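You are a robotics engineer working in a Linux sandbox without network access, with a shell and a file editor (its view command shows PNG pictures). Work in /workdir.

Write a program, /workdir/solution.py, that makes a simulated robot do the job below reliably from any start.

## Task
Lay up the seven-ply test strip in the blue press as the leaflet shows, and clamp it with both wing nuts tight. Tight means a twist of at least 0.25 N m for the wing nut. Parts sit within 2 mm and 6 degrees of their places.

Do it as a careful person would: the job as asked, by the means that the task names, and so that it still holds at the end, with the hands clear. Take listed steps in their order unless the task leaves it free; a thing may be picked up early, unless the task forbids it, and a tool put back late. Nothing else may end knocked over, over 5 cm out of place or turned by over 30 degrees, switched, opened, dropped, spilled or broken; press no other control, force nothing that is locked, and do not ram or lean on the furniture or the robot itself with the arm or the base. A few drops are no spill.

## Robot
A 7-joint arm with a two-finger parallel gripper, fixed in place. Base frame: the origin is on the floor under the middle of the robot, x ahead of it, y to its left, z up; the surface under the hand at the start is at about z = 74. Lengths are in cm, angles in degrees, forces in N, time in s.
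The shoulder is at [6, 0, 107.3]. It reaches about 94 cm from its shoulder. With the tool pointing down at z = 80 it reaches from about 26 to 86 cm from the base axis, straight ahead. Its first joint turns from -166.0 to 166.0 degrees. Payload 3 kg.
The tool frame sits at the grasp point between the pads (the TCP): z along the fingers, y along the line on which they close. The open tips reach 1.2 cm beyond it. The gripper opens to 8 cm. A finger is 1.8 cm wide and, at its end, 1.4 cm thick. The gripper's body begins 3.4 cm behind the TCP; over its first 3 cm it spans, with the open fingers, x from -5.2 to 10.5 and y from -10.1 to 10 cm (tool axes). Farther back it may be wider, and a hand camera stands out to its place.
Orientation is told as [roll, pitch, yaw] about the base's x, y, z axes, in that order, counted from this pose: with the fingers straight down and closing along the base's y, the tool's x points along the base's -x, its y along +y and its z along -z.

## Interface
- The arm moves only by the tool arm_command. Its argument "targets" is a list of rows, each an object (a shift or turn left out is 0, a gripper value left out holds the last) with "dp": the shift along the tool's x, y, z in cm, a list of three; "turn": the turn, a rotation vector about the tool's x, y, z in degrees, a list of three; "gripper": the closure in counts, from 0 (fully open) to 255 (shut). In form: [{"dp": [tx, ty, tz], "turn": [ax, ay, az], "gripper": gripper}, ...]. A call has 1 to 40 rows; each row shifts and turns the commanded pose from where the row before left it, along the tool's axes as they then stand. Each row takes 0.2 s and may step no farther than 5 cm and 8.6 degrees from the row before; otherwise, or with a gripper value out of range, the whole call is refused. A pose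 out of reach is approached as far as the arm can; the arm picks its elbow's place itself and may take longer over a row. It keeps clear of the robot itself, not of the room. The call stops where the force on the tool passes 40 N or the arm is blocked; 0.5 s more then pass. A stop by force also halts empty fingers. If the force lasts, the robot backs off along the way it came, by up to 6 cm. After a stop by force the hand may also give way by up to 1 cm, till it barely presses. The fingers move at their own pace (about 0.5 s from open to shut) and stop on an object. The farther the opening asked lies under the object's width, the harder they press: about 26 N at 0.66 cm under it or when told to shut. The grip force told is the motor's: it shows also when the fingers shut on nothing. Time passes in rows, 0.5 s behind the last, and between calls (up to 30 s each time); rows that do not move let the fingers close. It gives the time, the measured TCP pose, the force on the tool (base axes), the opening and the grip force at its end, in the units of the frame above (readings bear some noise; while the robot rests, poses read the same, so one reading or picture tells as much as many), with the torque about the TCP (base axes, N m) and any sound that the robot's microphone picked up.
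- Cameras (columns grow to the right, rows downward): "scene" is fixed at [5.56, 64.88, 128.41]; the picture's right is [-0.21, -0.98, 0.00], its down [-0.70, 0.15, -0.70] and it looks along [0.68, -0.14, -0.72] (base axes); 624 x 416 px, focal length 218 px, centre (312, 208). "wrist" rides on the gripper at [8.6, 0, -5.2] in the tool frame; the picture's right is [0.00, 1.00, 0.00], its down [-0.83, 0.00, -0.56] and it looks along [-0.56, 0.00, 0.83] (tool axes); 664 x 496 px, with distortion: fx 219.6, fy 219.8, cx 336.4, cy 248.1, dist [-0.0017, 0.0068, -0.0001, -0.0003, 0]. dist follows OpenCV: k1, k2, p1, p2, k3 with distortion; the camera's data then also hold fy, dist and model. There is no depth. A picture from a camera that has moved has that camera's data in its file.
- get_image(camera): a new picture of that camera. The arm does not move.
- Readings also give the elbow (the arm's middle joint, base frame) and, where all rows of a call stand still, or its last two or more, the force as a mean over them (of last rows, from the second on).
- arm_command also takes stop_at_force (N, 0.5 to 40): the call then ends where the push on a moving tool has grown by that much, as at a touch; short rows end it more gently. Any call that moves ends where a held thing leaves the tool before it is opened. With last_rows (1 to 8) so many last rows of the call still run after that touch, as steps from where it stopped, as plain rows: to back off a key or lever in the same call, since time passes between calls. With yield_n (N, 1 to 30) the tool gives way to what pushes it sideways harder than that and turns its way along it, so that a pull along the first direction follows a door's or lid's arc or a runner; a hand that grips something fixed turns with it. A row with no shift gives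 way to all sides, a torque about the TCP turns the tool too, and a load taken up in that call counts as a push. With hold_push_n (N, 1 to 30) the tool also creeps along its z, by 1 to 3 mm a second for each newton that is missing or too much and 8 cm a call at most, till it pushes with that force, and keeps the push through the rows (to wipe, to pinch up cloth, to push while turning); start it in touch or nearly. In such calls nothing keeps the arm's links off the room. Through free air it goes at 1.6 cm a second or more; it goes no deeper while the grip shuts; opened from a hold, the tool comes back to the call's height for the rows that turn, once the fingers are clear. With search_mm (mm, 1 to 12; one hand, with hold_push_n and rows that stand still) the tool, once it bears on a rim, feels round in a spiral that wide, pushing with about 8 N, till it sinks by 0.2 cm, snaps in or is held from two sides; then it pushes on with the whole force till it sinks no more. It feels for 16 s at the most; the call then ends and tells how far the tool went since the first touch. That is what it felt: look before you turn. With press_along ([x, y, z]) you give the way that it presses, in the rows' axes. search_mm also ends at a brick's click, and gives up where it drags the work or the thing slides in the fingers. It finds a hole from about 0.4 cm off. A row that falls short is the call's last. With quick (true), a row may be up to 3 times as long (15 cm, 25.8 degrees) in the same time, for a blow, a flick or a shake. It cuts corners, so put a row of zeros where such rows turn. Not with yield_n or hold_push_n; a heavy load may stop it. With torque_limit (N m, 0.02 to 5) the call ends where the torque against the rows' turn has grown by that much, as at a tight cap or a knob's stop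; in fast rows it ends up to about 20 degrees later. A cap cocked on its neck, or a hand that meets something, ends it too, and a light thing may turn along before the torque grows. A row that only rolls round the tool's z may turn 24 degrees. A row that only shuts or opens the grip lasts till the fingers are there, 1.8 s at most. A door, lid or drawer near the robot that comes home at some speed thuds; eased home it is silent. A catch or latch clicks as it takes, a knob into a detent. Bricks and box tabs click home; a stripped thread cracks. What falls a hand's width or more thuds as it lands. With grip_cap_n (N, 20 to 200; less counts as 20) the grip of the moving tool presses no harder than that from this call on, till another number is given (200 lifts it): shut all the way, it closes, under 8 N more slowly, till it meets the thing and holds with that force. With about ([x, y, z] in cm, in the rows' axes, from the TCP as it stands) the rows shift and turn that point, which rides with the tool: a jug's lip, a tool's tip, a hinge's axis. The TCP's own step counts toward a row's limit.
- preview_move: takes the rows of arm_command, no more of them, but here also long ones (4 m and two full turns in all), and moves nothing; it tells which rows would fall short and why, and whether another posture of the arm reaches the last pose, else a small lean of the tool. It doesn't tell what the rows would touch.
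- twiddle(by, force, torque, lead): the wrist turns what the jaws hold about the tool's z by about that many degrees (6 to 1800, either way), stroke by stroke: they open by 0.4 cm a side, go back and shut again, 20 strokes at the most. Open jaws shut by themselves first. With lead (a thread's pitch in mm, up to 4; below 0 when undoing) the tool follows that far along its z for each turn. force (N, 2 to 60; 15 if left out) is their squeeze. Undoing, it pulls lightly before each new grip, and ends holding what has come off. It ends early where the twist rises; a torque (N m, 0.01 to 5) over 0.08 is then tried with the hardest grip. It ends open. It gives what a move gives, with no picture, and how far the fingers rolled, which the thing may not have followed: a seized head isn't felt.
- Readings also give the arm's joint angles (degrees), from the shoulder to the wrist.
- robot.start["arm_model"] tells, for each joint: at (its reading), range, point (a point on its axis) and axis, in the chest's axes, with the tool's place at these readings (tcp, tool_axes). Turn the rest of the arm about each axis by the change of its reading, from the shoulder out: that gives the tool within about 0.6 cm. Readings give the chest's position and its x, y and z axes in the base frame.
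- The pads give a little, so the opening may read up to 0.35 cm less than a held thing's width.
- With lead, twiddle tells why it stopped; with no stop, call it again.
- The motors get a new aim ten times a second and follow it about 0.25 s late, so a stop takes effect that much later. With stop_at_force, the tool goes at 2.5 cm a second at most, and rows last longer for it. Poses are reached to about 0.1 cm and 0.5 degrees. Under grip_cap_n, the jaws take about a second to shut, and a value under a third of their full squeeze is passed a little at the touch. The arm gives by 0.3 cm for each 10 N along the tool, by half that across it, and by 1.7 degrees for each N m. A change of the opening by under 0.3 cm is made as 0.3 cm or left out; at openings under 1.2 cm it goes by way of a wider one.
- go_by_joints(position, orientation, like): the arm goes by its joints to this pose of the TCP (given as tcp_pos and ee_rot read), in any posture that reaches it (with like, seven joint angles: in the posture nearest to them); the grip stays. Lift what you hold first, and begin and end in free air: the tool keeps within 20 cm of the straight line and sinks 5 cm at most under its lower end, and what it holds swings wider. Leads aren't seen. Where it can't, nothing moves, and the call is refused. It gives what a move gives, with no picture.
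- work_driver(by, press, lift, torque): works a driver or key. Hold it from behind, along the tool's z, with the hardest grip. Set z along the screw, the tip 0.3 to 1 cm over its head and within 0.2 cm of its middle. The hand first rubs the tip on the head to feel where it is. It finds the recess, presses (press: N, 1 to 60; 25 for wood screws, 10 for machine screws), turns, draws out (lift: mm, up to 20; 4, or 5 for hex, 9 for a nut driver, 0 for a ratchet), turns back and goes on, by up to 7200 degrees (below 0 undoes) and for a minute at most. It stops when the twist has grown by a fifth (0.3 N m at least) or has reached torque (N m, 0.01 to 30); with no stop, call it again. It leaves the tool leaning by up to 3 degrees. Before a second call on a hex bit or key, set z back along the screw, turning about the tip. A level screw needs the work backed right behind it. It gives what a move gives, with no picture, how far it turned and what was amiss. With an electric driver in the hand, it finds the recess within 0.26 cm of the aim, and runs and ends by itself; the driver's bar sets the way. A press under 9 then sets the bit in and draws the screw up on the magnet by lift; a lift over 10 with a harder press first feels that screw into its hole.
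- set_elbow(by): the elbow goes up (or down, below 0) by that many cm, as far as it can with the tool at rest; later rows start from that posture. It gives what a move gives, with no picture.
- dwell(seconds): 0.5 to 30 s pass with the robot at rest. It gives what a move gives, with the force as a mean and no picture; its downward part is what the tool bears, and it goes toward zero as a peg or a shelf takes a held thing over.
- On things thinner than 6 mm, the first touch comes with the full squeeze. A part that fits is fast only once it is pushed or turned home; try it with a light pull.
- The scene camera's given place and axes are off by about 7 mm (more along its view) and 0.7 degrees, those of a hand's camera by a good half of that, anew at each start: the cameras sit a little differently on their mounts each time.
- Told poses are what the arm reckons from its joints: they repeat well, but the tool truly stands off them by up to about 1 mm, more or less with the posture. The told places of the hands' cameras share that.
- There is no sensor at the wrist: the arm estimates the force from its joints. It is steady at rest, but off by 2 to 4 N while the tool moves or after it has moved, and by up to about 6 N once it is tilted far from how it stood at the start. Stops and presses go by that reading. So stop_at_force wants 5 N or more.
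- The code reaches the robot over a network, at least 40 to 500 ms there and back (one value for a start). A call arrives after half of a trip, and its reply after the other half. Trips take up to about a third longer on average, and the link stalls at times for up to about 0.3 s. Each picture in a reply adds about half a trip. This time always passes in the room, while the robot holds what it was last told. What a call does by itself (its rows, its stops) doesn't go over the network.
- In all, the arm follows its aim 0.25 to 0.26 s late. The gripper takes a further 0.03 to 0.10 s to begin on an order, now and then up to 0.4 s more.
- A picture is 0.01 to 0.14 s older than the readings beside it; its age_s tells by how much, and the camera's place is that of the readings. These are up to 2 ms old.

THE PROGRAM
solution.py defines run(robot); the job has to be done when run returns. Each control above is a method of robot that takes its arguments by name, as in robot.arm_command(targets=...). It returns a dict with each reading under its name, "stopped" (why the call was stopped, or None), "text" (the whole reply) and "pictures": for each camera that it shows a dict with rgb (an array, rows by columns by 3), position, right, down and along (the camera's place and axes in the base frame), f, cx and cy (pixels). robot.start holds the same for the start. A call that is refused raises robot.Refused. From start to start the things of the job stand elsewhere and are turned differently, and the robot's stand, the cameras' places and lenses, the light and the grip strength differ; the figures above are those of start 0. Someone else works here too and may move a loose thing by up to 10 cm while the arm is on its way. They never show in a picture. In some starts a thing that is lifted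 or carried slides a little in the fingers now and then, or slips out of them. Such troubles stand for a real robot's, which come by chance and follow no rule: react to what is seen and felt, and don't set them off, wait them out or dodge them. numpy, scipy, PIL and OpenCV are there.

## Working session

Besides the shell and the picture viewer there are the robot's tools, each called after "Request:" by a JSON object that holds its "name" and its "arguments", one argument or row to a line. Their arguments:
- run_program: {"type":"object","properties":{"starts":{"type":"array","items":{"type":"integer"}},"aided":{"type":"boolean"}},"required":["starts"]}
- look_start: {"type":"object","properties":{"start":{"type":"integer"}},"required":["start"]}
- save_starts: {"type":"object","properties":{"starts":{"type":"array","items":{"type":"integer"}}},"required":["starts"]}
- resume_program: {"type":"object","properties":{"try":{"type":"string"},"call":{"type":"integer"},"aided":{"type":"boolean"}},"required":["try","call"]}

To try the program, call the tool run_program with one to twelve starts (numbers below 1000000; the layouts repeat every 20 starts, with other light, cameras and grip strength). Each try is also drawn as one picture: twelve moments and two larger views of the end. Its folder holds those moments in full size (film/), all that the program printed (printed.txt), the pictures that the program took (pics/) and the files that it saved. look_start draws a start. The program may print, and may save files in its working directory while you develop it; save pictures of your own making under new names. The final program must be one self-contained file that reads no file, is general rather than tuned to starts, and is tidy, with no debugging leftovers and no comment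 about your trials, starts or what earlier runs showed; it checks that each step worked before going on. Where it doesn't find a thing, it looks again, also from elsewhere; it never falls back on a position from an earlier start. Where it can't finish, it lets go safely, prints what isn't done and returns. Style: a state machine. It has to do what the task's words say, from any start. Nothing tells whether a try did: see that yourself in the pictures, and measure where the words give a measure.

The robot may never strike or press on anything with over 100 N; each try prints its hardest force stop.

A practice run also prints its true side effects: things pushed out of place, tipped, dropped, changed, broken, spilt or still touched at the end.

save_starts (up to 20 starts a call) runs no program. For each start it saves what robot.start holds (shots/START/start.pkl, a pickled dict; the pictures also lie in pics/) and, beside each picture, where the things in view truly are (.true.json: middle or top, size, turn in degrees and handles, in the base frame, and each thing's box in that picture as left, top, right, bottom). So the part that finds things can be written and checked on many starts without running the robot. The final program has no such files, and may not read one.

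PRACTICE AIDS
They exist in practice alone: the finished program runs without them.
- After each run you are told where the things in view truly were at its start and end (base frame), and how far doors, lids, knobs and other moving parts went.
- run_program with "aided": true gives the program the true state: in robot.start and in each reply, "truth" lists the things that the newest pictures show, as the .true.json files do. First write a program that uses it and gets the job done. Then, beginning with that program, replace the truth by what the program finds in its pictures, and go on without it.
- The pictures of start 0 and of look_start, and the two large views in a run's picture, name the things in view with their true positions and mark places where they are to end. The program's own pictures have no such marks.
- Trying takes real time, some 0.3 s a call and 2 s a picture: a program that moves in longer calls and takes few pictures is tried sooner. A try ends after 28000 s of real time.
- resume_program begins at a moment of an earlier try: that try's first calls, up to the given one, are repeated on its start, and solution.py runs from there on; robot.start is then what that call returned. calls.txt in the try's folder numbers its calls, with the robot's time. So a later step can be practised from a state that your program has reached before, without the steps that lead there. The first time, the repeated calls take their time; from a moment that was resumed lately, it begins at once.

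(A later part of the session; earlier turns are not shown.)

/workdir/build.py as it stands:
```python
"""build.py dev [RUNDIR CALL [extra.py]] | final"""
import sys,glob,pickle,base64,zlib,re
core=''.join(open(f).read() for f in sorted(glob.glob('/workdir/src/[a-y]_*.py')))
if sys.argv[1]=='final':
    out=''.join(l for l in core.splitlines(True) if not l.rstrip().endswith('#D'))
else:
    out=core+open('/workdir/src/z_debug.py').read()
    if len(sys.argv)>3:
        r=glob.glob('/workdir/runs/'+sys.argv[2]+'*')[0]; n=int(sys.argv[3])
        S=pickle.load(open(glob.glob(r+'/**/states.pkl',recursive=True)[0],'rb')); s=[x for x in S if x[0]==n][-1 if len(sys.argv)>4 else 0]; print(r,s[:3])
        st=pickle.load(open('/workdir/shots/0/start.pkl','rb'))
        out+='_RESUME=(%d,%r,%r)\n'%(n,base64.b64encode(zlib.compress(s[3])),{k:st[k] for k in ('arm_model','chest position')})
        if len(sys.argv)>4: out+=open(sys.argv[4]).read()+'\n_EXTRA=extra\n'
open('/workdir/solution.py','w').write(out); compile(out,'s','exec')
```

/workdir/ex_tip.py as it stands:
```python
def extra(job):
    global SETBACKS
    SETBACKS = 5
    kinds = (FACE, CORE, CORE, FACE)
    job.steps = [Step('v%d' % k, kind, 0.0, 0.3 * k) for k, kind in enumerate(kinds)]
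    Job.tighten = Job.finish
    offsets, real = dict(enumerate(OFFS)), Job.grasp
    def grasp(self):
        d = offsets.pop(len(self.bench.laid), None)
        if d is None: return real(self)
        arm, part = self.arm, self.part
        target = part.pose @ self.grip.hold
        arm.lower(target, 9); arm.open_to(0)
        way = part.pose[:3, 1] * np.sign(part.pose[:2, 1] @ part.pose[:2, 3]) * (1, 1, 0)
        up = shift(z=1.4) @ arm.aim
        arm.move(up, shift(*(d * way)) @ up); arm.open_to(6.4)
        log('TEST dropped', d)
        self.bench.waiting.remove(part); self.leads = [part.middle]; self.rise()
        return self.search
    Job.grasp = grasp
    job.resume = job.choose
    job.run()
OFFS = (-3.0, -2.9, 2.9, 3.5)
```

```bash
cd /workdir && sed -n 400,700p src/f_job.py; cat lg2.sh; python build.py dev 056_start438 49 ex_tip.py
```

```text
        return {BEAM: self.mount, WASHER: self.mount, NUT: self.start_thread}.get(part.kind, self.lay)

    # -- states: putting it down

    def park(self):
        arm, part = self.arm, self.part
        tool = letting_go(part.kind, self.goal, self.held)
        arm.move(shift(z=2) @ tool)
        arm.lower(shift(z=-0.35) @ tool, 7, steps=10)
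        part.pose, part.examined, part.shifted = arm.tool @ self.held, False, True
        self.setbacks += 1
        self.let_go()
        if part.kind is not NUT:
            part.pose = level(self.goal, TABLE + BEAM.top) if part.kind is BEAM else self.goal
        return self.choose

    def let_go(self):
        self.arm.open_to(self.grip.width + 1.0)
        self.holding = False
        self.rise()

    def lay(self):
        """Lower a ply or the plate between the guides and let it go just over the stack."""
        arm, step = self.arm, self.step
        tool = letting_go(step.kind, self.goal, self.held)
        if step.kind is BAND:
            tool = shift(*(-ENTRY * self.butting)) @ tool
            if step.x < 0:
                tool = hover(tool, max(tool[2, 3], (self.goal @ self.grip.hold)[2, 3] + BAND.size[2] + 0.15))
        above = shift(z=GUIDE_TOP + 0.5 - step.base) @ tool
        arm.move(above)
        arm.settle(above, 0.06, 0.4 if step.kind is BAND else 0.15)
        arm.lower(tool, 12)
        log('let go', twist_of(inv(self.bench.press.pose) @ arm.tool @ self.held))  #D
        if arm.tool[2, 3] > tool[2, 3] + 0.2:
            raise Trouble('the %s does not go in' % step.name)
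        return self.butt if step.kind is BAND else self.release

    def butt(self):
        """Let a crossband down onto the stack and slide it up to the stop or its neighbour."""
        arm = self.arm
        if self.step.x < 0:
            arm.glide(shift(*(2 * ENTRY * self.butting)) @ arm.aim, step=0.1, stop_at_force=7)
            log('at stop', twist_of(inv(self.bench.press.pose) @ arm.tool @ self.held))  #D
        arm.open_to(self.grip.width + 0.4)
        self.holding = False
        low = squared(arm.aim)
        low = hover(low, self.goal[2, 3] - BAND.size[2] + 0.1 + tip_depth(low))
        if differs(arm.aim, low, 0.05, 1.0):
            arm.move(low)
        self.slide_home(self.butting)
        log('butted', twist_of(inv(self.bench.press.pose) @ arm.tool @ self.held))  #D
        return self.release

    def slide_home(self, way):
        arm = self.arm
        arm.open_to(0)
        if abs(arm.opening - BAND.size[1]) < 0.4:
            arm.glide(shift(*(2 * ENTRY * way)) @ arm.aim, step=0.1, stop_at_force=8)

    def close_up(self):
        """A ply's last crossband rides on the middle one if that has strayed, so slide that one home again."""
        arm, opening = self.arm, BAND.size[1] + 1.0
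        self.refusals += 1
        place = self.bench.laid[-1].pose @ shift(z=1.3 - BAND.size[2])
        arm.lower(self.probe([place @ tool_turn(yaw=yaw) for yaw in (0, 180)], opening), 9)
        self.slide_home(-self.butting)
        log('closed up', twist_of(inv(self.bench.press.pose) @ arm.tool @ DOWN))  #D
        arm.open_to(opening)
        self.rise()
        return self.inspect

    def over_stud(self):
        """Bring the part's hole onto the tip of the stud, feeling for it if need be; gives the final tool pose."""
        arm, step = self.arm, self.step
        tool = letting_go(step.kind, self.goal, self.held)
        above = shift(z=STUD_TOP + 0.5 - step.base) @ self.goal @ self.grip.hold
        arm.move(above)
        arm.settle(above, 0.04, 0.12 if step.kind is BEAM else 1.0)
        return tool

    def mount(self):
        """Slide the beam or a washer down over the studs."""
        arm, tool = self.arm, self.over_stud()
        for _ in range(2):
            arm.glide(hover(arm.aim, tool[2, 3]), step=0.4, stop_at_force=9)
            if arm.tool[2, 3] > tool[2, 3] + 0.3:
                arm.feel()
        log('let go', twist_of(inv(self.bench.press.pose) @ arm.tool @ self.held))  #D
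        if arm.tool[2, 3] > tool[2, 3] + 0.3:
            raise Trouble('the %s does not go over the stud' % self.step.name)
        return self.release

    def start_thread(self):
        """Set the nut on the stud's tip, turn it under a light push, and try it with a light pull."""
        arm, nut, stud = self.arm, self.part, self.planner.seat(self.step)
        self.over_stud()
        if arm.glide(shift(z=-1.3) @ arm.aim, step=0.1, stop_at_force=7):
            raise Trouble('the nut has missed the stud')
        log('touch', twist_of(inv(stud) @ arm.tool @ self.held))  #D
        if self.refusals:
            arm.feel()
        arm.glide(*(screwed(arm.aim, stud, angle) for angle in np.arange(7.5, 271, 7.5)), hold_push_n=5)
        log('first', twist_of(inv(stud) @ arm.tool @ self.held))  #D
        yaw, height = heading((arm.tool @ self.held)[:3, 0]), arm.tool[2, 3]
        arm.glide(shift(z=0.7) @ arm.aim, step=0.07, stop_at_force=16)
        if arm.tool[2, 3] > height + 0.4 and arm.reply['wrist_force'][2] > -7:
            raise Trouble('the thread has not caught')
        log('pulled', twist_of(inv(stud) @ arm.tool @ self.held))  #D
        nut.pose = shift(*stud[:2, 3], self.bench.press.pose[2, 3] + STUD_TOP - 0.75 * PITCH) @ turn(z=yaw)
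        self.let_go()
        return self.tick_off

    def release(self):
        self.part.pose, self.part.astray = self.goal, True
        self.let_go()
        return self.inspect

    def seated(self):
        """Whether the part looks to be in the step's place."""
        kind = self.step.kind
        if self.part.kind is not kind:
            return False
        offset = inv(self.planner.seat(self.step)) @ self.part.pose
        if kind is NUT:
            return self.part.examined and norm(offset[:2, 3]) < 0.3 and abs(offset[2, 3]) < 1.1 and tilt(offset) < 6
        askew = 0 if kind is WASHER else abs((heading(offset[:3, 0]) + 90) % 180 - 90)
        heights = apply(offset, outline(kind)[0] * (1, 1, 0))[:, 2]
        return norm(offset[:2, 3]) < 0.5 and abs(heights).max() < 0.5 and askew < 3

    def inspect(self):
        """Look whether a part is on its stud, or feel whether it lies flat on the stack; a crossband at its joint."""
        step = self.step
        if step.kind in (BEAM, WASHER):
            seen = remeasure(self.part, [self.arm.look()], ON_BENCH * (0.2, 0.2, 3, 3, 3, 0.2), (5, 4, 3, 2, 2))
            log('placed', step.name, twist_of(inv(self.goal) @ seen.pose), seen.dbg)  #D
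            self.part.pose = seen.pose
            self.refuted = seen.score < 0.5 or not self.seated()
        else:
            x = step.x + 2.3 * (step.kind is BAND and step.x < 1)
            self.refuted = abs(self.sound(x, step.base + step.kind.size[2])) > 0.17
        if self.refuted:
            raise Trouble('the %s does not lie right' % step.name)
        return self.tick_off

    def tick_off(self):
        self.bench.waiting.remove(self.part)
        self.part.examined = False
        if self.part.kind is not NUT:
            self.part.pose = self.planner.seat(self.step)
        self.bench.laid.append(self.part)
        self.part, self.spoilt, self.setbacks, self.refuted = None, [], 0, False
        return self.choose

    # -- states: clamping

    def straddle(self, nut):
        """The pose in which the fingers stand beside a threaded nut's wings, and how far the wrist can turn on."""
        tools = [nut.pose @ shift(z=1.9) @ tool_turn(yaw=yaw + CONTACT + PLAY) for yaw in (90, 270)]
        ways = [(115 - joints[6], tool) for tool in tools
                for joints in [self.arm.posture(tool, self.bench.obstacles())] if joints is not None]
        if not ways:
            raise Trouble('a nut is out of reach')
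        return max(ways, key=lambda way: way[0])

    def bears_twist(self, nut):
        """Push on by small steps; the twist shows both in the torque and in how far the wrist gives."""
        arm = self.arm
        for _ in range(8):
            arm.glide(screwed(arm.aim, nut.pose, 2.5))
            torque, give = arm.reply['wrist_torque'][2], twist_of(inv(arm.tool) @ arm.aim)[5]
            log('proof', torque, round(give / 1.7, 2))  #D
            nut.twist = (torque + give / GIVE) / 2
            if nut.twist > TWIST:
                return True
        return False

    def drive(self, nut, angle, pace):
        """Turn a threaded nut with the fingers' sides; tells how far it went and whether it resisted."""
        arm = self.arm
        self.travel(arm.over(self.straddle(nut)[1]))
        if abs(arm.opening - FORK) > 0.2:
            arm.open_to(FORK)
        if not nut.examined:
            seen = remeasure(nut, [arm.look()], (0.05, 0.05, 0.1, 0.5, 0.5, 15))
            log('threaded', twist_of(inv(nut.pose) @ seen.pose), seen.score)  #D
            if seen.confirmed:
                nut.pose = nut.pose @ turn(z=twist_of(inv(nut.pose) @ seen.pose)[5])
        room, tool = self.straddle(nut)
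        if differs(arm.aim, arm.over(tool), 0.5, 20):
            self.travel(arm.over(tool))
        nut.examined = arm.glide(hover(tool, tool[2, 3] + 2.2), tool, step=1.0, stop_at_force=12)
        if not nut.examined:
            raise Trouble('the fingers have landed on a wing')
        sweep = min(angle + PLAY, room)
        stops = [screwed(tool, nut.pose, sweep * share) for share in (0.5, 1)]
        resisted = not arm.glide(*stops, swing=pace, torque_limit=TWIST + 0.1) and self.bears_twist(nut)
        turned = max(0, (heading(tool[:3, 0]) - heading(arm.tool[:3, 0]) + 30) % 360 - 30 - PLAY)
        nut.pose = screwed(nut.pose, nut.pose, turned)
        log('stroke', round(turned), arm.reply['wrist_torque'][2], resisted, nut.pose[2, 3] - self.bench.press.pose[2, 3])  #D
        eased = arm.aim @ turn(z=-12)
        arm.move(eased, hover(eased, CRUISE))
        return turned, resisted

    def tighten(self):
        """Bring the two nuts down by turns, so that the beam stays level, until neither will go farther."""
        nuts = self.bench.laid[-2:]
        nut = self.nut = nuts[self.nut is nuts[0]]
        height = nut.pose[2, 3] - self.planner.seat(self.step)[2, 3]
        self.strokes += 1
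        if self.strokes > STROKES:
            return self.give_up
        if height < -0.6:
            return self.lose_nut
        turned, resisted = self.drive(nut, 180, 8) if height > 0.2 else self.drive(nut, 110, 3.6)
        if resisted and height > 0.5:
            raise Trouble('a nut jams on its stud')
        self.firm = self.firm + 1 if resisted and turned < 20 else 0
        if self.firm < 2:
            return self.tighten
        print('Done: the strip is clamped, with twists of %.2f and %.2f N m.' % (nuts[0].twist, nuts[1].twist))
        return self.finish

    def lose_nut(self):
        """A nut that turns without end is not on its stud: its step is to be done again."""
        place = self.bench.laid.index(self.nut)
        self.steps.append(self.steps.pop(place))
        self.leads, self.strokes = [self.bench.laid.pop(place).middle], 0
        return self.search

    # -- states: setbacks and the end

    def recover(self):
        """Draw back; go on with a part that is still held, else look for it."""
        arm, part = self.arm, self.part
        if not self.bench.homes:
            self.bench, self.views = Bench(arm.shoulder), []
            self.planner.bench = self.bench
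            return self.survey
        arm.read(self.robot.dwell(seconds=0.5))
        if self.holding and arm.opening > EMPTY:
            self.grip = self.grip._replace(width=arm.opening + 0.12)
            self.refusals += 1
            self.rise()
            return self.carry
        if self.holding:
            here, there = arm.tool[:3, 3], part.middle
            way = norm(here[:2] - there[:2])
            self.leads = list(np.linspace(here, there, int(way / 18) + 1 + (way > 8)))
        elif part:
            self.leads = [part.middle]
        self.holding = False
        if part in self.bench.waiting:
            self.bench.waiting.remove(part)
        self.rise()
        return self.search

    def give_up(self):
        """Tell what is left to do, and put down what is held."""
        arm, left = self.arm, [step.name for step in self.steps[len(self.bench.laid):]]
        print('Not done: %s.' % ', '.join(left + ['tightening the nuts']))
        if self.holding:
            with suppress(Trouble, self.robot.Refused):
                self.rise()
                goal = self.planner.parking(self.part, self.grip)
                self.travel(None if goal is None else arm.over(goal @ self.grip.hold, self.cruise))
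            for height in np.linspace(arm.aim[2, 3], TABLE + 1.2, 6)[1:]:
                if not arm.glide(hover(arm.aim, height), step=0.2, stop_at_force=8):
                    break
            self.let_go()
        return self.finish

    def finish(self):
        """Take the hand well clear of the work."""
        arm = self.arm
        self.rise()
        arm.open_to(8)
        arm.move(shift(z=8) @ arm.aim)
        return None


def run(robot):
    Job(robot).run()
#!/bin/bash
grep -v -E '^   view|pic$|  grip |  spot .* 0\.[0-7][0-9] \[' runs/$1/log.txt | sed -E 's/ T=\[[^]]*\]//; s/joints allow.*//; s/mean force.*//; s/STOP stopped in (row [0-9]+).*/STOP \1/' | awk '!/ go_ /' | cut -c1-140 | awk '!(/spot/ && seen[substr($0,1,18) substr($0,28,14)]++)' | sed -n "${2:-1},${3:-45}p"
/workdir/runs/056_start438 (49, 'approach', 0)
```

Request:
{"name": "resume_program", "arguments": {
  "try": "056_start438",
  "call": 49
}}

```text
start 438: the program ran to its end; ended at 650 s after 213 calls; force stops 0; side effects: none; picture: runs/065_start438/film.png
truly, at the start (base frame, cm): face veneer middle [46.4, -26.8, 75.9], turned -95.0 degrees; crossband middle [35.4, 53.5, 76.0], turned -91.0 degrees; crossband middle [35.6, 44.3, 76.0], turned -88.0 degrees; crossband middle [35.9, 35.1, 76.0], turned -90.0 degrees; core veneer middle [54.6, -27.3, 75.9], turned -93.0 degrees; crossband middle [43.7, 53.7, 76.0], turned -86.0 degrees; crossband middle [43.9, 44.5, 76.0], turned -88.0 degrees; crossband middle [44.2, 35.3, 76.0], turned -88.0 degrees; core veneer middle [70.9, -28.6, 75.9], turned -94.0 degrees; crossband middle [52.0, 53.9, 76.0], turned -91.0 degrees; crossband middle [52.2, 44.7, 76.0], turned -90.0 degrees; crossband middle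 [52.5, 35.5, 76.0], turned -87.0 degrees; face veneer middle [62.8, -27.7, 75.9], turned -94.0 degrees; pressure plate middle [33.5, 6.8, 74.5], turned -87.0 degrees; clamp beam middle [42.6, 5.1, 75.5], turned -88.0 degrees; thick washer middle [60.0, 58.4, 75.8], turned -88.0 degrees
truly, at the end (base frame, cm): crossband middle [35.4, 53.5, 76.0], turned -91.0 degrees; crossband middle [35.6, 44.3, 76.0], turned -88.0 degrees; crossband middle [35.9, 35.1, 76.0], turned -90.0 degrees; crossband middle [43.7, 53.7, 76.0], turned -86.0 degrees; crossband middle [43.9, 44.5, 76.0], turned -88.0 degrees; crossband middle [44.2, 35.3, 76.0], turned -88.0 degrees; crossband middle [52.0, 53.9, 76.0], turned -91.0 degrees; crossband middle [52.2, 44.7, 76.0], turned -90.0 degrees; crossband middle [52.5, 35.5, 76.0], turned -87.0 degrees; face veneer middle [53.5, 9.0, 76.8], turned -90.0 degrees; pressure plate middle [33.5, 6.8, 74.5], turned -87.0 degrees; clamp beam middle [42.6, 5.1, 75.5], turned -88.0 degrees; thick washer middle [60.0, 58.4, 75.8], turned -88.0 degrees; thick washer middle [60.1, 52.6, 75.8], turned -88.0 degrees; wing nut middle [63.0, 25.6, 75.0], turned -114.0 degrees; wing nut middle [42.1, 25.9, 75.0], turned 71.0 degrees
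laid 4 t 650.2 []
```

```bash
cd /workdir && grep -n -E 'TEST|STATE|state|TROUBLE|  spot|sound|locate' runs/065_start438/log.txt | head -5; ./lg2.sh 065_start438 1 140 | cut -c1-130
```

```text
8:  locate [ 46.38 -26.82  76.1   -0.05   0.08  85.07] 1.0 [(15, 1.0), (40, 1.0), (15, 1.0), (40, 1.0), (0, 0)]
12:  locate [ 46.39 -26.82  76.06  -0.26  -0.06  85.07] 0.9833333333333334 [(30, 0.93), (80, 1.0), (30, 1.0), (80, 1.0), (0, 0)]
18:  TEST dropped -3.0
31:  spot face veneer 0.84 0.98 [ 62.84 -27.68  76.06   0.95   1.02  85.5 ]
32:  spot face veneer 0.82 1.00 [ 42.84 -26.63  75.22 -18.57 -17.3   84.35]
== choose [0 laid] after call 49 t=0 cpu=0
== approach [0 laid] after call 49 t=0 cpu=1
   #51 arm t=131 p=[46.31, -28.37, 87.64] r=[0.1, -0.1, 85.0] F=[1.1, -0.7, 0.7] w=6.59 g=0  
  locate [ 46.38 -26.82  76.1   -0.05   0.08  85.07] 1.0 [(15, 1.0), (40, 1.0), (15, 1.0), (40, 1.0), (0, 0)]
   #53 arm t=133 p=[46.29, -28.3, 79.94] r=[0.1, -0.1, 85.0] F=[0.5, -1.0, 0.7] w=6.59 g=0  
  locate [ 46.39 -26.82  76.06  -0.26  -0.06  85.07] 0.9833333333333334 [(30, 0.93), (80, 1.0), (30, 1.0), (80, 1.0), (0, 0)]
== grasp [0 laid] after call 54 t=133 cpu=1
   #55 arm t=137 p=[46.27, -28.27, 76.42] r=[0.1, -0.1, 85.0] F=[1.4, -0.9, 0.4] w=6.59 g=0  
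   #56 arm t=139 p=[46.27, -28.27, 76.43] r=[0.1, -0.1, 85.0] F=[1.3, -0.8, 0.4] w=5.08 g=27  
   #57 arm t=140 p=[43.31, -28.02, 77.83] r=[0.0, -0.1, 85.0] F=[0.9, -2.0, -0.5] w=5.08 g=28  
   #58 arm t=142 p=[43.32, -28.01, 77.81] r=[0.1, -0.1, 85.0] F=[0.8, -2.0, -0.3] w=6.38 g=0  
  TEST dropped -3.0
   #59 arm t=144 p=[43.22, -28.02, 87.62] r=[0.1, 0.0, 85.0] F=[1.5, -0.5, -0.7] w=6.38 g=0  
== search [0 laid] after call 59 t=144 cpu=1
   #60 arm t=145 p=[43.23, -28.03, 87.6] r=[0.1, -0.1, 85.0] F=[1.3, -0.6, -0.5] w=7.98 g=0  
  spot face veneer 0.84 0.98 [ 62.84 -27.68  76.06   0.95   1.02  85.5 ]
  spot face veneer 0.82 1.00 [ 42.84 -26.63  75.22 -18.57 -17.3   84.35]
== choose [0 laid] after call 66 t=154 cpu=5
== drag [0 laid] after call 66 t=154 cpu=28
   #68 arm t=188 p=[43.74, -26.75, 87.57] r=[-2.8, 0.1, 85.7] F=[-0.1, -0.3, 0.2] w=7.98 g=0  
  locate [ 42.84 -26.65  75.22 -18.56 -17.31  84.32] 1.0 [(15, 1.0), (40, 1.0), (15, 1.0), (12, 1.0), (0, 0)]
   #70 arm t=191 p=[43.74, -26.75, 87.57] r=[-2.8, 0.1, 85.7] F=[-0.1, -0.4, 0.2] w=0.00 g=22  
   #71 arm t=192 p=[43.79, -26.74, 78.19] r=[-2.8, 0.0, 85.7] F=[1.5, -0.9, -0.2] w=0.00 g=22  
   #72 arm t=196 p=[43.79, -26.73, 77.34] r=[-2.8, 0.1, 85.7] F=[0.2, -0.6, 0.6] w=0.00 g=21 STOP row 11
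   #73 arm t=201 p=[46.72, -32.64, 77.4] r=[-2.7, 0.0, 85.7] F=[-0.3, 1.1, 3.7] w=0.00 g=21  
   #74 arm t=203 p=[46.67, -32.64, 87.52] r=[-2.8, 0.1, 85.7] F=[-0.2, -0.2, -0.2] w=0.00 g=22  
== search [0 laid] after call 74 t=203 cpu=28
   #75 arm t=205 p=[46.69, -32.65, 87.52] r=[-2.8, 0.1, 85.7] F=[-0.5, -0.5, -0.5] w=8.00 g=0  
  spot face veneer 0.98 1.00 [ 45.17 -31.83  76.02  -1.25  -1.3   85.42]
  spot face veneer 0.68 1.00 [ 62.84 -27.74  76.06   0.16   0.19  85.51]
== choose [0 laid] after call 81 t=214 cpu=32
== approach [0 laid] after call 81 t=214 cpu=33
   #83 arm t=226 p=[45.04, -33.33, 87.56] r=[-1.7, -0.2, 85.2] F=[0.6, -0.3, 1.4] w=6.59 g=0  
  locate [ 45.18 -31.84  76.1   -1.32  -1.18  85.42] 0.9833333333333334 [(15, 0.93), (40, 1.0), (15, 1.0), (40, 1.0), (0, 0)]
   #85 arm t=228 p=[45.09, -33.33, 79.91] r=[-0.2, 0.0, 85.5] F=[-0.2, -0.4, 0.3] w=6.59 g=0  
  locate [ 45.2  -31.83  76.05  -0.17  -0.01  85.44] 1.0 [(30, 1.0), (80, 1.0), (30, 1.0), (80, 1.0), (0, 0)]
== grasp [0 laid] after call 86 t=228 cpu=33
   #87 arm t=232 p=[45.11, -33.34, 76.41] r=[-0.1, -0.1, 85.5] F=[-0.3, -0.1, 1.2] w=6.59 g=0  
   #88 arm t=233 p=[45.1, -33.33, 76.41] r=[-0.1, -0.1, 85.5] F=[-0.2, -0.1, 1.3] w=5.08 g=28  
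   #89 arm t=236 p=[45.02, -33.28, 87.61] r=[-0.1, -0.1, 85.5] F=[0.9, -0.7, -0.3] w=5.08 g=28  
== carry [0 laid] after call 89 t=236 cpu=33
  in hand [ 0.01 -0.   -0.03  0.    0.24  0.07] 1.0 [(0, 0), (21, 1.0), (15, 1.0), (21, 1.0), (0, 0)]
== lay [0 laid] after call 91 t=239 cpu=33
   #92 arm t=242 p=[53.45, 7.56, 80.73] r=[0.1, -0.2, 90.4] F=[1.0, 0.3, 0.9] w=5.08 g=28  
   #93 arm t=244 p=[53.47, 7.54, 80.76] r=[0.1, -0.2, 90.1] F=[0.8, -1.1, 0.7] w=5.08 g=28  
   #94 arm t=246 p=[53.52, 7.59, 77.23] r=[0.0, -0.2, 90.1] F=[-0.3, -1.1, -0.1] w=5.08 g=28  
  let go [ 0.04 -0.03  1.02  0.1   0.14 -0.  ]
== release [0 laid] after call 94 t=246 cpu=33
   #95 arm t=248 p=[53.51, 7.59, 77.24] r=[0.0, -0.2, 90.1] F=[-0.3, -1.0, 0.1] w=6.19 g=0  
   #96 arm t=250 p=[53.5, 7.56, 87.65] r=[0.0, -0.2, 90.1] F=[0.1, 0.1, -0.8] w=6.19 g=0  
== inspect [0 laid] after call 96 t=250 cpu=33
   #98 arm t=253 p=[53.46, 9.06, 87.63] r=[0.0, -0.2, 90.1] F=[0.0, -1.9, 0.3] w=0.00 g=22  
   #99 arm t=254 p=[53.5, 9.04, 82.12] r=[0.1, -0.2, 90.2] F=[1.4, -0.1, 0.2] w=0.00 g=22  
   #100 arm t=257 p=[53.55, 9.04, 78.11] r=[0.0, -0.2, 90.1] F=[1.1, -0.6, -0.2] w=0.00 g=22  
   #101 arm t=261 p=[53.53, 9.03, 77.39] r=[0.0, -0.2, 90.1] F=[1.0, 0.4, 1.0] w=0.00 g=22 STOP row 17
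  sound 0.01
   #102 arm t=264 p=[53.46, 9.08, 87.54] r=[0.0, -0.2, 90.1] F=[0.6, -1.2, -0.4] w=0.00 g=22  
== tick_off [0 laid] after call 102 t=264 cpu=33
== choose [1 laid] after call 102 t=264 cpu=33
== approach [1 laid] after call 102 t=264 cpu=34
   #104 arm t=268 p=[54.44, -28.82, 87.62] r=[-0.1, 0.0, 86.5] F=[0.7, 0.1, -1.0] w=6.59 g=0  
  locate [ 54.61 -27.39  76.1   -0.15   0.11  86.73] 1.0 [(15, 1.0), (40, 1.0), (15, 1.0), (40, 1.0), (0, 0)]
   #106 arm t=270 p=[54.51, -28.87, 80.03] r=[-0.1, 0.0, 86.5] F=[1.0, -0.1, -0.1] w=6.59 g=0  
  locate [ 54.61 -27.37  76.09  -0.07   0.19  86.74] 1.0 [(30, 1.0), (80, 1.0), (30, 1.0), (80, 1.0), (0, 0)]
== grasp [1 laid] after call 107 t=270 cpu=34
   #108 arm t=274 p=[54.52, -28.86, 76.47] r=[0.0, 0.0, 86.5] F=[0.4, -0.4, 1.1] w=6.59 g=0  
   #109 arm t=276 p=[54.52, -28.87, 76.48] r=[0.0, 0.0, 86.6] F=[-0.5, -0.1, -0.5] w=5.08 g=28  
   #110 arm t=277 p=[51.65, -28.65, 77.89] r=[-0.1, 0.0, 86.7] F=[0.9, -0.5, -1.2] w=5.08 g=28  
   #111 arm t=278 p=[51.66, -28.67, 77.88] r=[-0.1, 0.0, 86.6] F=[0.5, -0.6, -1.0] w=6.38 g=0  
  TEST dropped -2.9
   #112 arm t=280 p=[51.65, -28.63, 87.58] r=[0.0, 0.0, 86.7] F=[0.0, -1.2, -0.5] w=6.38 g=0  
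== search [1 laid] after call 112 t=280 cpu=34
   #113 arm t=281 p=[51.66, -28.66, 87.59] r=[0.0, 0.0, 86.6] F=[0.1, -1.2, 0.0] w=7.98 g=0  
  spot core veneer 0.98 1.00 [ 51.69 -27.18  75.74 -11.69 -10.84  85.82]
  spot core veneer 0.76 1.00 [ 71.01 -28.61  76.07   0.64   0.58  85.7 ]
== choose [1 laid] after call 119 t=291 cpu=39
== drag [1 laid] after call 119 t=291 cpu=59
   #121 arm t=323 p=[52.63, -27.25, 87.66] r=[-3.0, -0.2, 86.0] F=[1.6, 0.1, 1.0] w=7.98 g=0  
  locate [ 51.72 -27.2   75.75 -11.71 -10.8   85.88] 1.0 [(15, 1.0), (40, 1.0), (15, 1.0), (40, 1.0), (0, 0)]
   #123 arm t=325 p=[52.63, -27.25, 87.66] r=[-3.0, -0.2, 86.0] F=[1.6, 0.1, 1.0] w=0.00 g=22  
   #124 arm t=327 p=[52.6, -27.22, 78.18] r=[-3.0, -0.2, 86.0] F=[1.5, -0.8, -0.3] w=0.00 g=22  
   #125 arm t=330 p=[52.58, -27.21, 77.37] r=[-3.0, -0.2, 86.0] F=[0.6, -1.1, -0.4] w=0.00 g=22 STOP row 11
   #126 arm t=333 p=[54.87, -26.28, 77.42] r=[-3.0, 0.0, 86.0] F=[0.0, -2.2, 3.7] w=0.00 g=22  
   #127 arm t=335 p=[54.77, -26.16, 87.35] r=[-3.0, -0.1, 86.0] F=[0.3, -0.3, -1.4] w=0.00 g=21  
== search [1 laid] after call 127 t=335 cpu=59
   #128 arm t=336 p=[54.8, -26.17, 87.34] r=[-3.0, -0.1, 86.0] F=[0.3, -0.2, -1.1] w=8.00 g=0  
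  spot core veneer 0.99 1.00 [ 53.82 -26.28  76.05  -0.3   -0.47  86.29]
  spot core veneer 0.81 1.00 [ 71.04 -28.62  76.06   0.69   0.61  85.77]
== choose [1 laid] after call 134 t=345 cpu=66
== approach [1 laid] after call 134 t=345 cpu=67
   #136 arm t=360 p=[53.69, -27.73, 87.59] r=[-0.5, -0.2, 86.2] F=[0.7, -0.7, 0.9] w=6.59 g=0  
  locate [ 53.82 -26.28  76.1   -0.44  -0.29  86.26] 1.0 [(15, 1.0), (40, 1.0), (15, 1.0), (40, 1.0), (0, 0)]
   #138 arm t=362 p=[53.77, -27.83, 80.01] r=[0.0, 0.0, 86.2] F=[1.6, 0.3, -0.1] w=6.59 g=0  
  locate [ 53.83 -26.27  76.09  -0.09   0.12  86.28] 1.0 [(30, 1.0), (80, 1.0), (30, 1.0), (80, 1.0), (0, 0)]
== grasp [1 laid] after call 139 t=362 cpu=67
   #140 arm t=365 p=[53.75, -27.76, 76.46] r=[0.0, 0.0, 86.2] F=[0.1, -1.0, 0.4] w=6.59 g=0  
   #141 arm t=367 p=[53.75, -27.76, 76.45] r=[-0.1, 0.0, 86.2] F=[0.0, -0.9, 0.5] w=5.08 g=28  
   #142 arm t=369 p=[53.64, -27.71, 87.63] r=[0.0, 0.0, 86.2] F=[-0.6, -0.6, -0.6] w=5.08 g=28  
== carry [1 laid] after call 142 t=369 cpu=67
  in hand [-0.01  0.02  0.04 -0.01  0.18  0.14] 1.0 [(0, 0), (21, 1.0), (15, 1.0), (22, 1.0), (0, 0)]
== lay [1 laid] after call 144 t=372 cpu=67
   #145 arm t=375 p=[53.54, 7.53, 80.74] r=[0.1, 0.0, 90.2] F=[0.1, -0.1, -0.1] w=5.08 g=28  
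   #146 arm t=377 p=[53.49, 7.58, 80.8] r=[0.0, 0.0, 89.9] F=[0.4, -1.5, -0.1] w=5.08 g=28  
   #147 arm t=380 p=[53.53, 7.54, 77.47] r=[0.0, 0.0, 89.9] F=[0.5, -0.1, 0.9] w=5.08 g=28  
  let go [ 0.   -0.05  1.18  0.1   0.18 -0.06]
== release [1 laid] after call 147 t=380 cpu=67
   #148 arm t=381 p=[53.54, 7.54, 77.48] r=[0.0, 0.0, 89.9] F=[0.7, -0.2, 1.0] w=6.19 g=0  
   #149 arm t=383 p=[53.5, 7.55, 87.59] r=[-0.1, 0.0, 89.9] F=[0.6, -0.7, 0.0] w=6.19 g=0  
== inspect [1 laid] after call 149 t=383 cpu=67
   #151 arm t=386 p=[53.49, 9.04, 87.59] r=[0.0, 0.0, 89.9] F=[0.3, -0.9, 0.3] w=0.00 g=15  
   #152 arm t=387 p=[53.51, 9.04, 82.18] r=[0.0, 0.0, 90.0] F=[0.2, -0.2, 1.0] w=0.00 g=15  
   #153 arm t=390 p=[53.54, 9.06, 78.38] r=[0.0, 0.0, 89.9] F=[-0.1, -0.2, 0.7] w=0.00 g=15  
   #154 arm t=394 p=[53.53, 9.05, 77.68] r=[0.0, 0.0, 89.9] F=[0.1, -0.3, 1.7] w=0.00 g=15 STOP row 16
  sound 0.0
   #155 arm t=396 p=[53.44, 9.09, 87.56] r=[0.0, 0.0, 89.9] F=[0.0, -0.2, -0.5] w=0.00 g=15  
== tick_off [1 laid] after call 155 t=396 cpu=67
== choose [2 laid] after call 155 t=396 cpu=67
== approach [2 laid] after call 155 t=396 cpu=68
   #157 arm t=402 p=[70.74, -30.11, 87.59] r=[0.1, 0.2, 85.8] F=[1.2, -0.4, -0.3] w=6.57 g=0  
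  locate [ 70.97 -28.62  76.11  -0.18   0.12  85.78] 1.0 [(15, 1.0), (40, 1.0), (15, 1.0), (40, 1.0), (0, 0)]
   #159 arm t=404 p=[70.86, -30.11, 79.99] r=[0.1, 0.2, 85.8] F=[0.9, -0.9, 1.0] w=6.57 g=0  
  locate [ 70.98 -28.62  76.1   -0.03   0.27  85.79] 1.0 [(30, 1.0), (80, 1.0), (30, 1.0), (80, 1.0), (0, 0)]
== grasp [2 laid] after call 160 t=404 cpu=68
   #161 arm t=407 p=[70.89, -30.13, 76.38] r=[0.1, 0.2, 85.8] F=[1.3, 0.4, 0.0] w=6.57 g=0  
   #162 arm t=409 p=[70.9, -30.14, 76.41] r=[0.1, 0.2, 85.8] F=[1.4, 0.4, 0.0] w=5.08 g=28  
   #163 arm t=411 p=[73.76, -30.29, 77.81] r=[0.0, 0.1, 85.8] F=[1.4, 1.0, 0.5] w=5.08 g=28  
   #164 arm t=412 p=[73.81, -30.33, 77.81] r=[-0.2, -0.1, 85.8] F=[-0.2, 0.4, -0.5] w=6.38 g=0  
  TEST dropped 2.9
   #165 arm t=414 p=[73.72, -30.31, 87.61] r=[-0.1, 0.0, 85.8] F=[2.2, -0.3, -1.4] w=6.38 g=0  
== search [2 laid] after call 165 t=414 cpu=68
   #166 arm t=415 p=[73.75, -30.3, 87.6] r=[-0.1, -0.1, 85.8] F=[2.0, -0.4, -1.5] w=7.98 g=0  
  spot core veneer 0.67 0.99 [ 74.82 -28.84  75.21  16.39  15.17  84.41]
  spot core veneer 0.27 0.99 [ 74.81 -28.84  75.22  16.35  15.13  84.41]
== choose [2 laid] after call 172 t=425 cpu=75
== drag [2 laid] after call 172 t=425 cpu=92
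   #174 arm t=451 p=[73.9, -28.76, 87.54] r=[-3.0, -0.3, -94.5] F=[1.5, 0.0, 0.3] w=7.98 g=0  
  locate [ 74.81 -28.79  75.23  16.35  15.19  84.24] 0.9833333333333334 [(15, 1.0), (17, 1.0), (15, 0.93), (40, 1.0), (0, 0)]
   #176 arm t=453 p=[73.9, -28.76, 87.54] r=[-3.0, -0.3, -94.5] F=[1.5, 0.0, 0.3] w=0.00 g=22  
   #177 arm t=455 p=[73.93, -28.79, 78.21] r=[-3.0, -0.2, -94.5] F=[1.8, 0.8, 0.8] w=0.00 g=22  
   #178 arm t=459 p=[74.04, -28.78, 77.34] r=[-3.0, -0.3, -94.4] F=[2.4, 1.3, 2.8] w=0.00 g=22 STOP row 15
```

```bash
cd /workdir && ./lg2.sh 065_start438 140 300 | grep -E 'TEST|== (drag|choose)|spot|TROUBLE|sound' | cut -c1-130; python build.py dev 056_start436 52 ex_tip.py
```

```text
  spot core veneer 1.00 1.00 [ 71.26 -30.64  76.09  -0.79  -1.06  85.57]
== choose [2 laid] after call 187 t=476 cpu=99
  sound -0.01
== choose [3 laid] after call 207 t=521 cpu=101
  TEST dropped 3.5
  spot face veneer 0.98 0.98 [ 65.97 -27.97  75.7    9.39   8.66  84.95]
== choose [3 laid] after call 224 t=549 cpu=109
== drag [3 laid] after call 224 t=549 cpu=126
  spot face veneer 0.99 0.95 [ 63.86 -27.84  76.09  -0.39  -0.48  85.22]
  spot face veneer 0.87 0.95 [ 63.87 -27.84  76.09  -0.36  -0.45  85.21]
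== choose [3 laid] after call 239 t=599 cpu=134
  sound -0.04
== choose [4 laid] after call 260 t=647 cpu=136
/workdir/runs/056_start436 (52, 'approach', 0)
```

Request:
{"name": "resume_program", "arguments": {
  "try": "056_start436",
  "call": 52
}}

```text
start 436: the program ran to its end; ended at 459 s after 109 calls; force stops 0; side effects: none; picture: runs/066_start436/film.png
truly, at the start (base frame, cm): face veneer middle [53.4, -46.5, 75.9], turned -102.0 degrees; crossband middle [48.0, 31.0, 76.0], turned -90.0 degrees; crossband middle [48.4, 21.8, 76.0], turned -88.0 degrees; crossband middle [48.8, 12.6, 76.0], turned -89.0 degrees; core veneer middle [61.4, -47.9, 75.9], turned -100.0 degrees; crossband middle [56.3, 31.3, 76.0], turned -85.0 degrees; crossband middle [56.7, 22.1, 76.0], turned -87.0 degrees; crossband middle [57.1, 12.9, 76.0], turned -87.0 degrees; core veneer middle [77.5, -51.1, 75.9], turned -101.0 degrees; crossband middle [64.6, 31.7, 76.0], turned -90.0 degrees; crossband middle [65.0, 22.5, 76.0], turned -89.0 degrees; crossband middle [65.4, 13.3, 76.0], turned -86.0 degrees; face veneer middle [69.5, -49.3, 75.9], turned -101.0 degrees; pressure plate middle [49.2, -14.3, 74.5], turned -79.0 degrees; clamp beam middle [58.1, -10.7, 75.5], turned -89.0 degrees; thick washer middle [75.9, 27.4, 75.8], turned -94.0 degrees
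truly, at the end (base frame, cm): face veneer middle [45.1, -35.6, 74.1], turned -101.0 degrees; crossband middle [48.0, 31.0, 76.0], turned -90.0 degrees; crossband middle [48.4, 21.8, 76.0], turned -88.0 degrees; crossband middle [48.8, 12.6, 76.0], turned -89.0 degrees; core veneer middle [61.4, -47.9, 75.9], turned -100.0 degrees; crossband middle [56.3, 31.3, 76.0], turned -85.0 degrees; crossband middle [56.7, 22.1, 76.0], turned -87.0 degrees; crossband middle [57.1, 12.9, 76.0], turned -87.0 degrees; core veneer middle [77.5, -51.1, 75.9], turned -101.0 degrees; face veneer middle [69.5, -49.3, 75.9], turned -101.0 degrees; pressure plate middle [49.2, -14.3, 74.5], turned -79.0 degrees; clamp beam middle [58.1, -10.7, 75.5], turned -89.0 degrees; thick washer middle [75.9, 27.4, 75.8], turned -94.0 degrees; thick washer middle [75.6, 21.6, 75.8], turned -94.0 degrees; wing nut middle [84.5, 12.2, 75.0], turned -121.0 degrees; wing nut middle [76.9, -7.7, 75.0], turned -160.0 degrees
Not done: v0, v1, v2, v3, tightening the nuts.
laid 0 t 459.1 []
```

```bash
cd /workdir && ./lg2.sh 066_start436 8 120 | cut -c1-140; grep -c '  grip ' runs/066_start436/log.txt
```

```text
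   #58 arm t=146 p=[52.97, -48.04, 76.41] r=[-0.1, 0.1, 78.2] F=[1.9, -0.8, 3.9] w=6.60 g=0  
   #59 arm t=147 p=[52.97, -48.04, 76.41] r=[-0.1, 0.1, 78.2] F=[1.9, -0.7, 3.9] w=5.10 g=31  
   #60 arm t=148 p=[50.04, -47.43, 77.86] r=[0.0, 0.1, 78.2] F=[3.5, -1.8, 1.4] w=5.10 g=31  
   #61 arm t=149 p=[50.05, -47.44, 77.85] r=[-0.1, 0.1, 78.2] F=[3.4, -1.8, 1.6] w=6.39 g=0  
  TEST dropped -3.0
   #62 arm t=151 p=[49.97, -47.41, 87.59] r=[0.0, 0.1, 78.2] F=[1.9, -1.2, 0.1] w=6.39 g=0  
== search [0 laid] after call 62 t=151 cpu=2
   #63 arm t=152 p=[49.99, -47.43, 87.61] r=[0.0, 0.1, 78.2] F=[1.8, -1.2, 1.2] w=8.01 g=0  
  spot face veneer 0.85 0.93 [ 69.36 -49.43  76.08   0.26   0.29  78.68]
  spot face veneer 0.80 1.00 [ 50.76 -46.08  75.55 -24.59 -20.14  76.87]
== choose [0 laid] after call 69 t=160 cpu=7
== drag [0 laid] after call 69 t=160 cpu=32
   #71 arm t=192 p=[49.59, -45.43, 87.58] r=[-8.1, -8.2, -150.1] F=[3.2, -0.6, 2.9] w=8.01 g=0  
  locate [ 50.82 -46.09  75.59 -24.64 -20.1   77.01] 0.9777777777777779 [(15, 1.0), (40, 1.0), (15, 0.93), (0, 0), (0, 0)]
   #73 arm t=193 p=[49.59, -45.42, 87.58] r=[-8.1, -8.2, -150.1] F=[2.9, -0.9, 3.2] w=0.00 g=24  
   #74 arm t=194 p=[49.56, -45.38, 78.05] r=[-8.1, -8.2, -150.1] F=[1.4, 0.9, 3.4] w=0.00 g=24  
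   #75 arm t=198 p=[49.59, -45.42, 76.96] r=[-8.1, -8.2, -150.1] F=[-0.5, -0.4, 3.3] w=0.00 g=24 STOP row 16
   #76 arm t=205 p=[47.04, -37.44, 75.7] r=[-8.0, -8.2, -150.1] F=[3.3, -3.0, 4.5] w=0.00 g=25  
   #77 arm t=206 p=[46.87, -37.44, 87.53] r=[-8.1, -8.1, -150.1] F=[1.7, -2.5, 0.9] w=0.00 g=24  
== search [0 laid] after call 77 t=206 cpu=32
   #78 arm t=208 p=[46.9, -37.43, 87.56] r=[-8.1, -8.1, -150.1] F=[2.4, -1.8, 0.6] w=8.01 g=0  
  spot face veneer 0.99 1.00 [ 48.48 -41.43  74.21  -0.76  -1.04  79.05]
== choose [0 laid] after call 84 t=216 cpu=38
== drag [0 laid] after call 84 t=216 cpu=63
   #86 arm t=250 p=[48.5, -40.03, 87.59] r=[-7.8, -8.2, 149.8] F=[1.5, -0.5, 1.9] w=8.01 g=0  
  locate [ 48.42 -41.48  74.2   -0.76  -1.04  78.84] 1.0 [(15, 1.0), (40, 1.0), (15, 1.0), (0, 0), (0, 0)]
   #88 arm t=251 p=[48.5, -40.03, 87.6] r=[-7.8, -8.2, 149.8] F=[1.7, -0.4, 1.8] w=0.00 g=24  
   #89 arm t=253 p=[48.52, -40.09, 76.75] r=[-7.8, -8.0, 149.8] F=[2.5, -0.5, 3.4] w=0.00 g=24  
   #90 arm t=256 p=[48.5, -40.03, 75.68] r=[-7.8, -7.9, 149.8] F=[1.6, -1.2, 5.5] w=0.00 g=24 STOP row 16
   #91 arm t=259 p=[49.17, -36.82, 75.69] r=[-7.7, -7.9, 149.8] F=[1.6, -4.0, 4.0] w=0.00 g=25  
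   #92 arm t=261 p=[49.1, -36.78, 87.48] r=[-7.8, -7.9, 149.8] F=[-0.2, -1.3, 0.3] w=0.00 g=25  
== search [0 laid] after call 92 t=261 cpu=63
   #93 arm t=262 p=[49.13, -36.79, 87.47] r=[-7.8, -7.9, 149.8] F=[0.1, -1.6, 0.8] w=8.01 g=0  
  spot face veneer 0.99 1.00 [ 49.02 -39.23  74.22  -1.02  -0.9   78.99]
  spot face veneer 0.55 0.99 [ 69.48 -49.42  76.07   1.32   1.06  78.63]
  spot face veneer 0.40 0.99 [ 69.46 -49.41  76.07   1.12   0.9   78.68]
== choose [0 laid] after call 99 t=272 cpu=68
== drag [0 laid] after call 99 t=272 cpu=85
   #101 arm t=303 p=[49.04, -37.81, 87.61] r=[-7.9, -8.1, 149.9] F=[1.1, -1.8, 2.3] w=8.01 g=0  
  locate [ 48.99 -39.22  74.21  -1.02  -0.89  78.87] 1.0 [(15, 1.0), (40, 1.0), (15, 1.0), (0, 0), (0, 0)]
   #103 arm t=305 p=[49.04, -37.81, 87.61] r=[-7.9, -8.1, 149.9] F=[1.3, -2.0, 2.6] w=0.00 g=22  
   #104 arm t=306 p=[49.08, -37.85, 76.72] r=[-8.0, -8.2, 149.9] F=[0.7, -0.6, 3.0] w=0.00 g=22  
   #105 arm t=310 p=[49.1, -37.89, 75.69] r=[-7.9, -8.0, 149.9] F=[2.3, -1.3, 3.6] w=0.00 g=22 STOP row 15
   #106 arm t=313 p=[46.56, -35.63, 75.67] r=[-7.9, -8.0, 149.9] F=[2.4, -3.4, 4.3] w=0.00 g=22  
   #107 arm t=315 p=[46.46, -35.62, 87.56] r=[-7.9, -8.0, 149.9] F=[1.5, -1.8, 0.8] w=0.00 g=22  
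== search [0 laid] after call 107 t=315 cpu=85
   #108 arm t=316 p=[46.47, -35.62, 87.52] r=[-7.9, -8.1, 149.9] F=[1.7, -1.8, 0.9] w=8.01 g=0  
  spot face veneer 1.00 0.99 [ 47.06 -37.51  74.2   -1.08  -1.17  79.15]
  spot face veneer 0.57 0.93 [ 69.54 -49.46  76.04   1.4    1.26  78.6 ]
== choose [0 laid] after call 114 t=325 cpu=93
== drag [0 laid] after call 114 t=325 cpu=104
   #116 arm t=349 p=[47.78, -38.73, 87.57] r=[-8.0, -7.9, 0.0] F=[1.5, -0.8, 1.7] w=8.01 g=0  
  locate [ 47.06 -37.48  74.21  -1.08  -1.17  79.18] 1.0 [(15, 1.0), (0, 0), (15, 1.0), (40, 1.0), (0, 0)]
   #118 arm t=350 p=[47.78, -38.73, 87.57] r=[-8.0, -7.9, 0.0] F=[1.7, -0.7, 1.6] w=0.00 g=25  
   #119 arm t=352 p=[47.81, -38.76, 76.69] r=[-8.0, -7.8, 0.0] F=[2.1, -1.2, 3.8] w=0.00 g=24  
   #120 arm t=355 p=[47.8, -38.74, 75.69] r=[-8.0, -7.8, 0.0] F=[2.0, -1.0, 4.0] w=0.00 g=24 STOP row 15
   #121 arm t=357 p=[46.89, -37.99, 75.69] r=[-8.1, -7.9, 0.0] F=[3.7, -2.2, 4.4] w=0.00 g=24  
   #122 arm t=359 p=[46.86, -37.91, 87.42] r=[-8.0, -7.8, 0.0] F=[1.0, -0.9, 1.2] w=0.00 g=24  
== search [0 laid] after call 122 t=359 cpu=105
   #123 arm t=360 p=[46.85, -37.91, 87.52] r=[-8.0, -7.8, 0.0] F=[1.3, -1.3, 2.6] w=7.97 g=0  
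  spot face veneer 1.00 0.98 [ 46.37 -36.96  74.22  -0.81  -0.87  79.25]
  spot face veneer 0.49 1.00 [ 69.48 -49.44  76.01  -0.29  -0.06  78.61]
  spot face veneer 0.42 0.96 [ 69.48 -49.44  76.01  -0.24  -0.05  78.64]
== choose [0 laid] after call 129 t=369 cpu=109
== drag [0 laid] after call 129 t=369 cpu=122
   #131 arm t=389 p=[47.09, -38.23, 87.66] r=[-8.0, -8.0, 0.2] F=[1.7, 0.5, 1.5] w=7.97 g=0  
  locate [ 46.38 -36.91  74.23  -0.8   -0.87  79.29] 1.0 [(15, 1.0), (0, 0), (15, 1.0), (40, 1.0), (0, 0)]
   #133 arm t=391 p=[47.09, -38.23, 87.65] r=[-8.0, -8.0, 0.2] F=[1.9, 0.3, 1.4] w=0.00 g=23  
   #134 arm t=392 p=[47.09, -38.21, 76.7] r=[-8.0, -8.0, 0.2] F=[1.6, 0.5, 2.6] w=0.00 g=23  
   #135 arm t=396 p=[47.05, -38.18, 75.69] r=[-8.0, -8.0, 0.2] F=[1.5, -1.3, 4.8] w=0.00 g=23 STOP row 15
   #136 arm t=397 p=[46.26, -37.39, 75.73] r=[-8.0, -8.0, 0.1] F=[3.7, -2.0, 4.1] w=0.00 g=23  
   #137 arm t=399 p=[46.18, -37.32, 87.51] r=[-8.0, -8.0, 0.2] F=[1.8, -1.8, 1.2] w=0.00 g=24  
== search [0 laid] after call 137 t=399 cpu=122
   #138 arm t=400 p=[46.19, -37.35, 87.49] r=[-8.0, -8.0, 0.2] F=[2.1, -2.4, 1.7] w=8.01 g=0  
  spot face veneer 0.99 0.99 [ 45.71 -36.32  74.25  -0.78  -1.07  79.32]
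  spot face veneer 0.34 1.00 [ 69.83 -49.5   76.01   3.34   2.42  78.54]
== choose [0 laid] after call 144 t=411 cpu=127
== drag [0 laid] after call 144 t=411 cpu=138
   #146 arm t=429 p=[46.43, -37.55, 87.67] r=[-7.9, -7.9, 0.1] F=[2.1, -1.3, 1.9] w=8.01 g=0  
  locate [ 45.7  -36.3   74.24  -0.73  -1.04  79.49] 1.0 [(15, 1.0), (0, 0), (15, 1.0), (40, 1.0), (0, 0)]
   #148 arm t=431 p=[46.41, -37.54, 87.58] r=[-7.9, -7.9, 0.1] F=[3.2, -0.6, 1.9] w=0.00 g=24  
   #149 arm t=432 p=[46.44, -37.56, 76.78] r=[-7.9, -7.9, 0.1] F=[1.3, -0.8, 2.4] w=0.00 g=24  
   #150 arm t=436 p=[46.39, -37.59, 75.69] r=[-7.9, -7.9, 0.1] F=[1.3, -1.6, 4.3] w=0.00 g=24 STOP row 16
   #151 arm t=438 p=[45.54, -36.83, 75.66] r=[-7.9, -8.0, 0.1] F=[3.3, -2.9, 3.9] w=0.00 g=24  
   #152 arm t=440 p=[45.42, -36.73, 87.49] r=[-7.9, -7.9, 0.1] F=[1.8, -2.6, -0.3] w=0.00 g=24  
== search [0 laid] after call 152 t=440 cpu=139
   #153 arm t=441 p=[45.44, -36.75, 87.47] r=[-7.9, -7.9, 0.1] F=[2.0, -2.5, -0.3] w=8.01 g=0  
  spot face veneer 0.98 0.98 [ 45.01 -35.68  74.19  -0.75  -0.93  79.45]
  spot face veneer 0.66 0.97 [ 45.02 -35.68  74.19  -0.76  -0.92  79.45]
  spot face veneer 0.60 0.98 [ 45.02 -35.68  74.19  -0.78  -0.94  79.45]
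  spot face veneer 0.45 0.97 [ 45.01 -35.68  74.19  -0.75  -0.93  79.45]
== choose [0 laid] after call 159 t=450 cpu=145
== give_up [0 laid] after call 159 t=450 cpu=145
== finish [0 laid] after call 159 t=450 cpu=145
   #160 arm t=458 p=[44.83, -35.51, 92.01] r=[0.0, 0.1, 37.4] F=[2.2, 1.5, 1.8] w=8.01 g=0  
   #161 arm t=459 p=[44.79, -35.53, 100.08] r=[0.0, 0.1, 37.4] F=[1.8, -3.1, -0.4] w=8.01 g=0  
130
```

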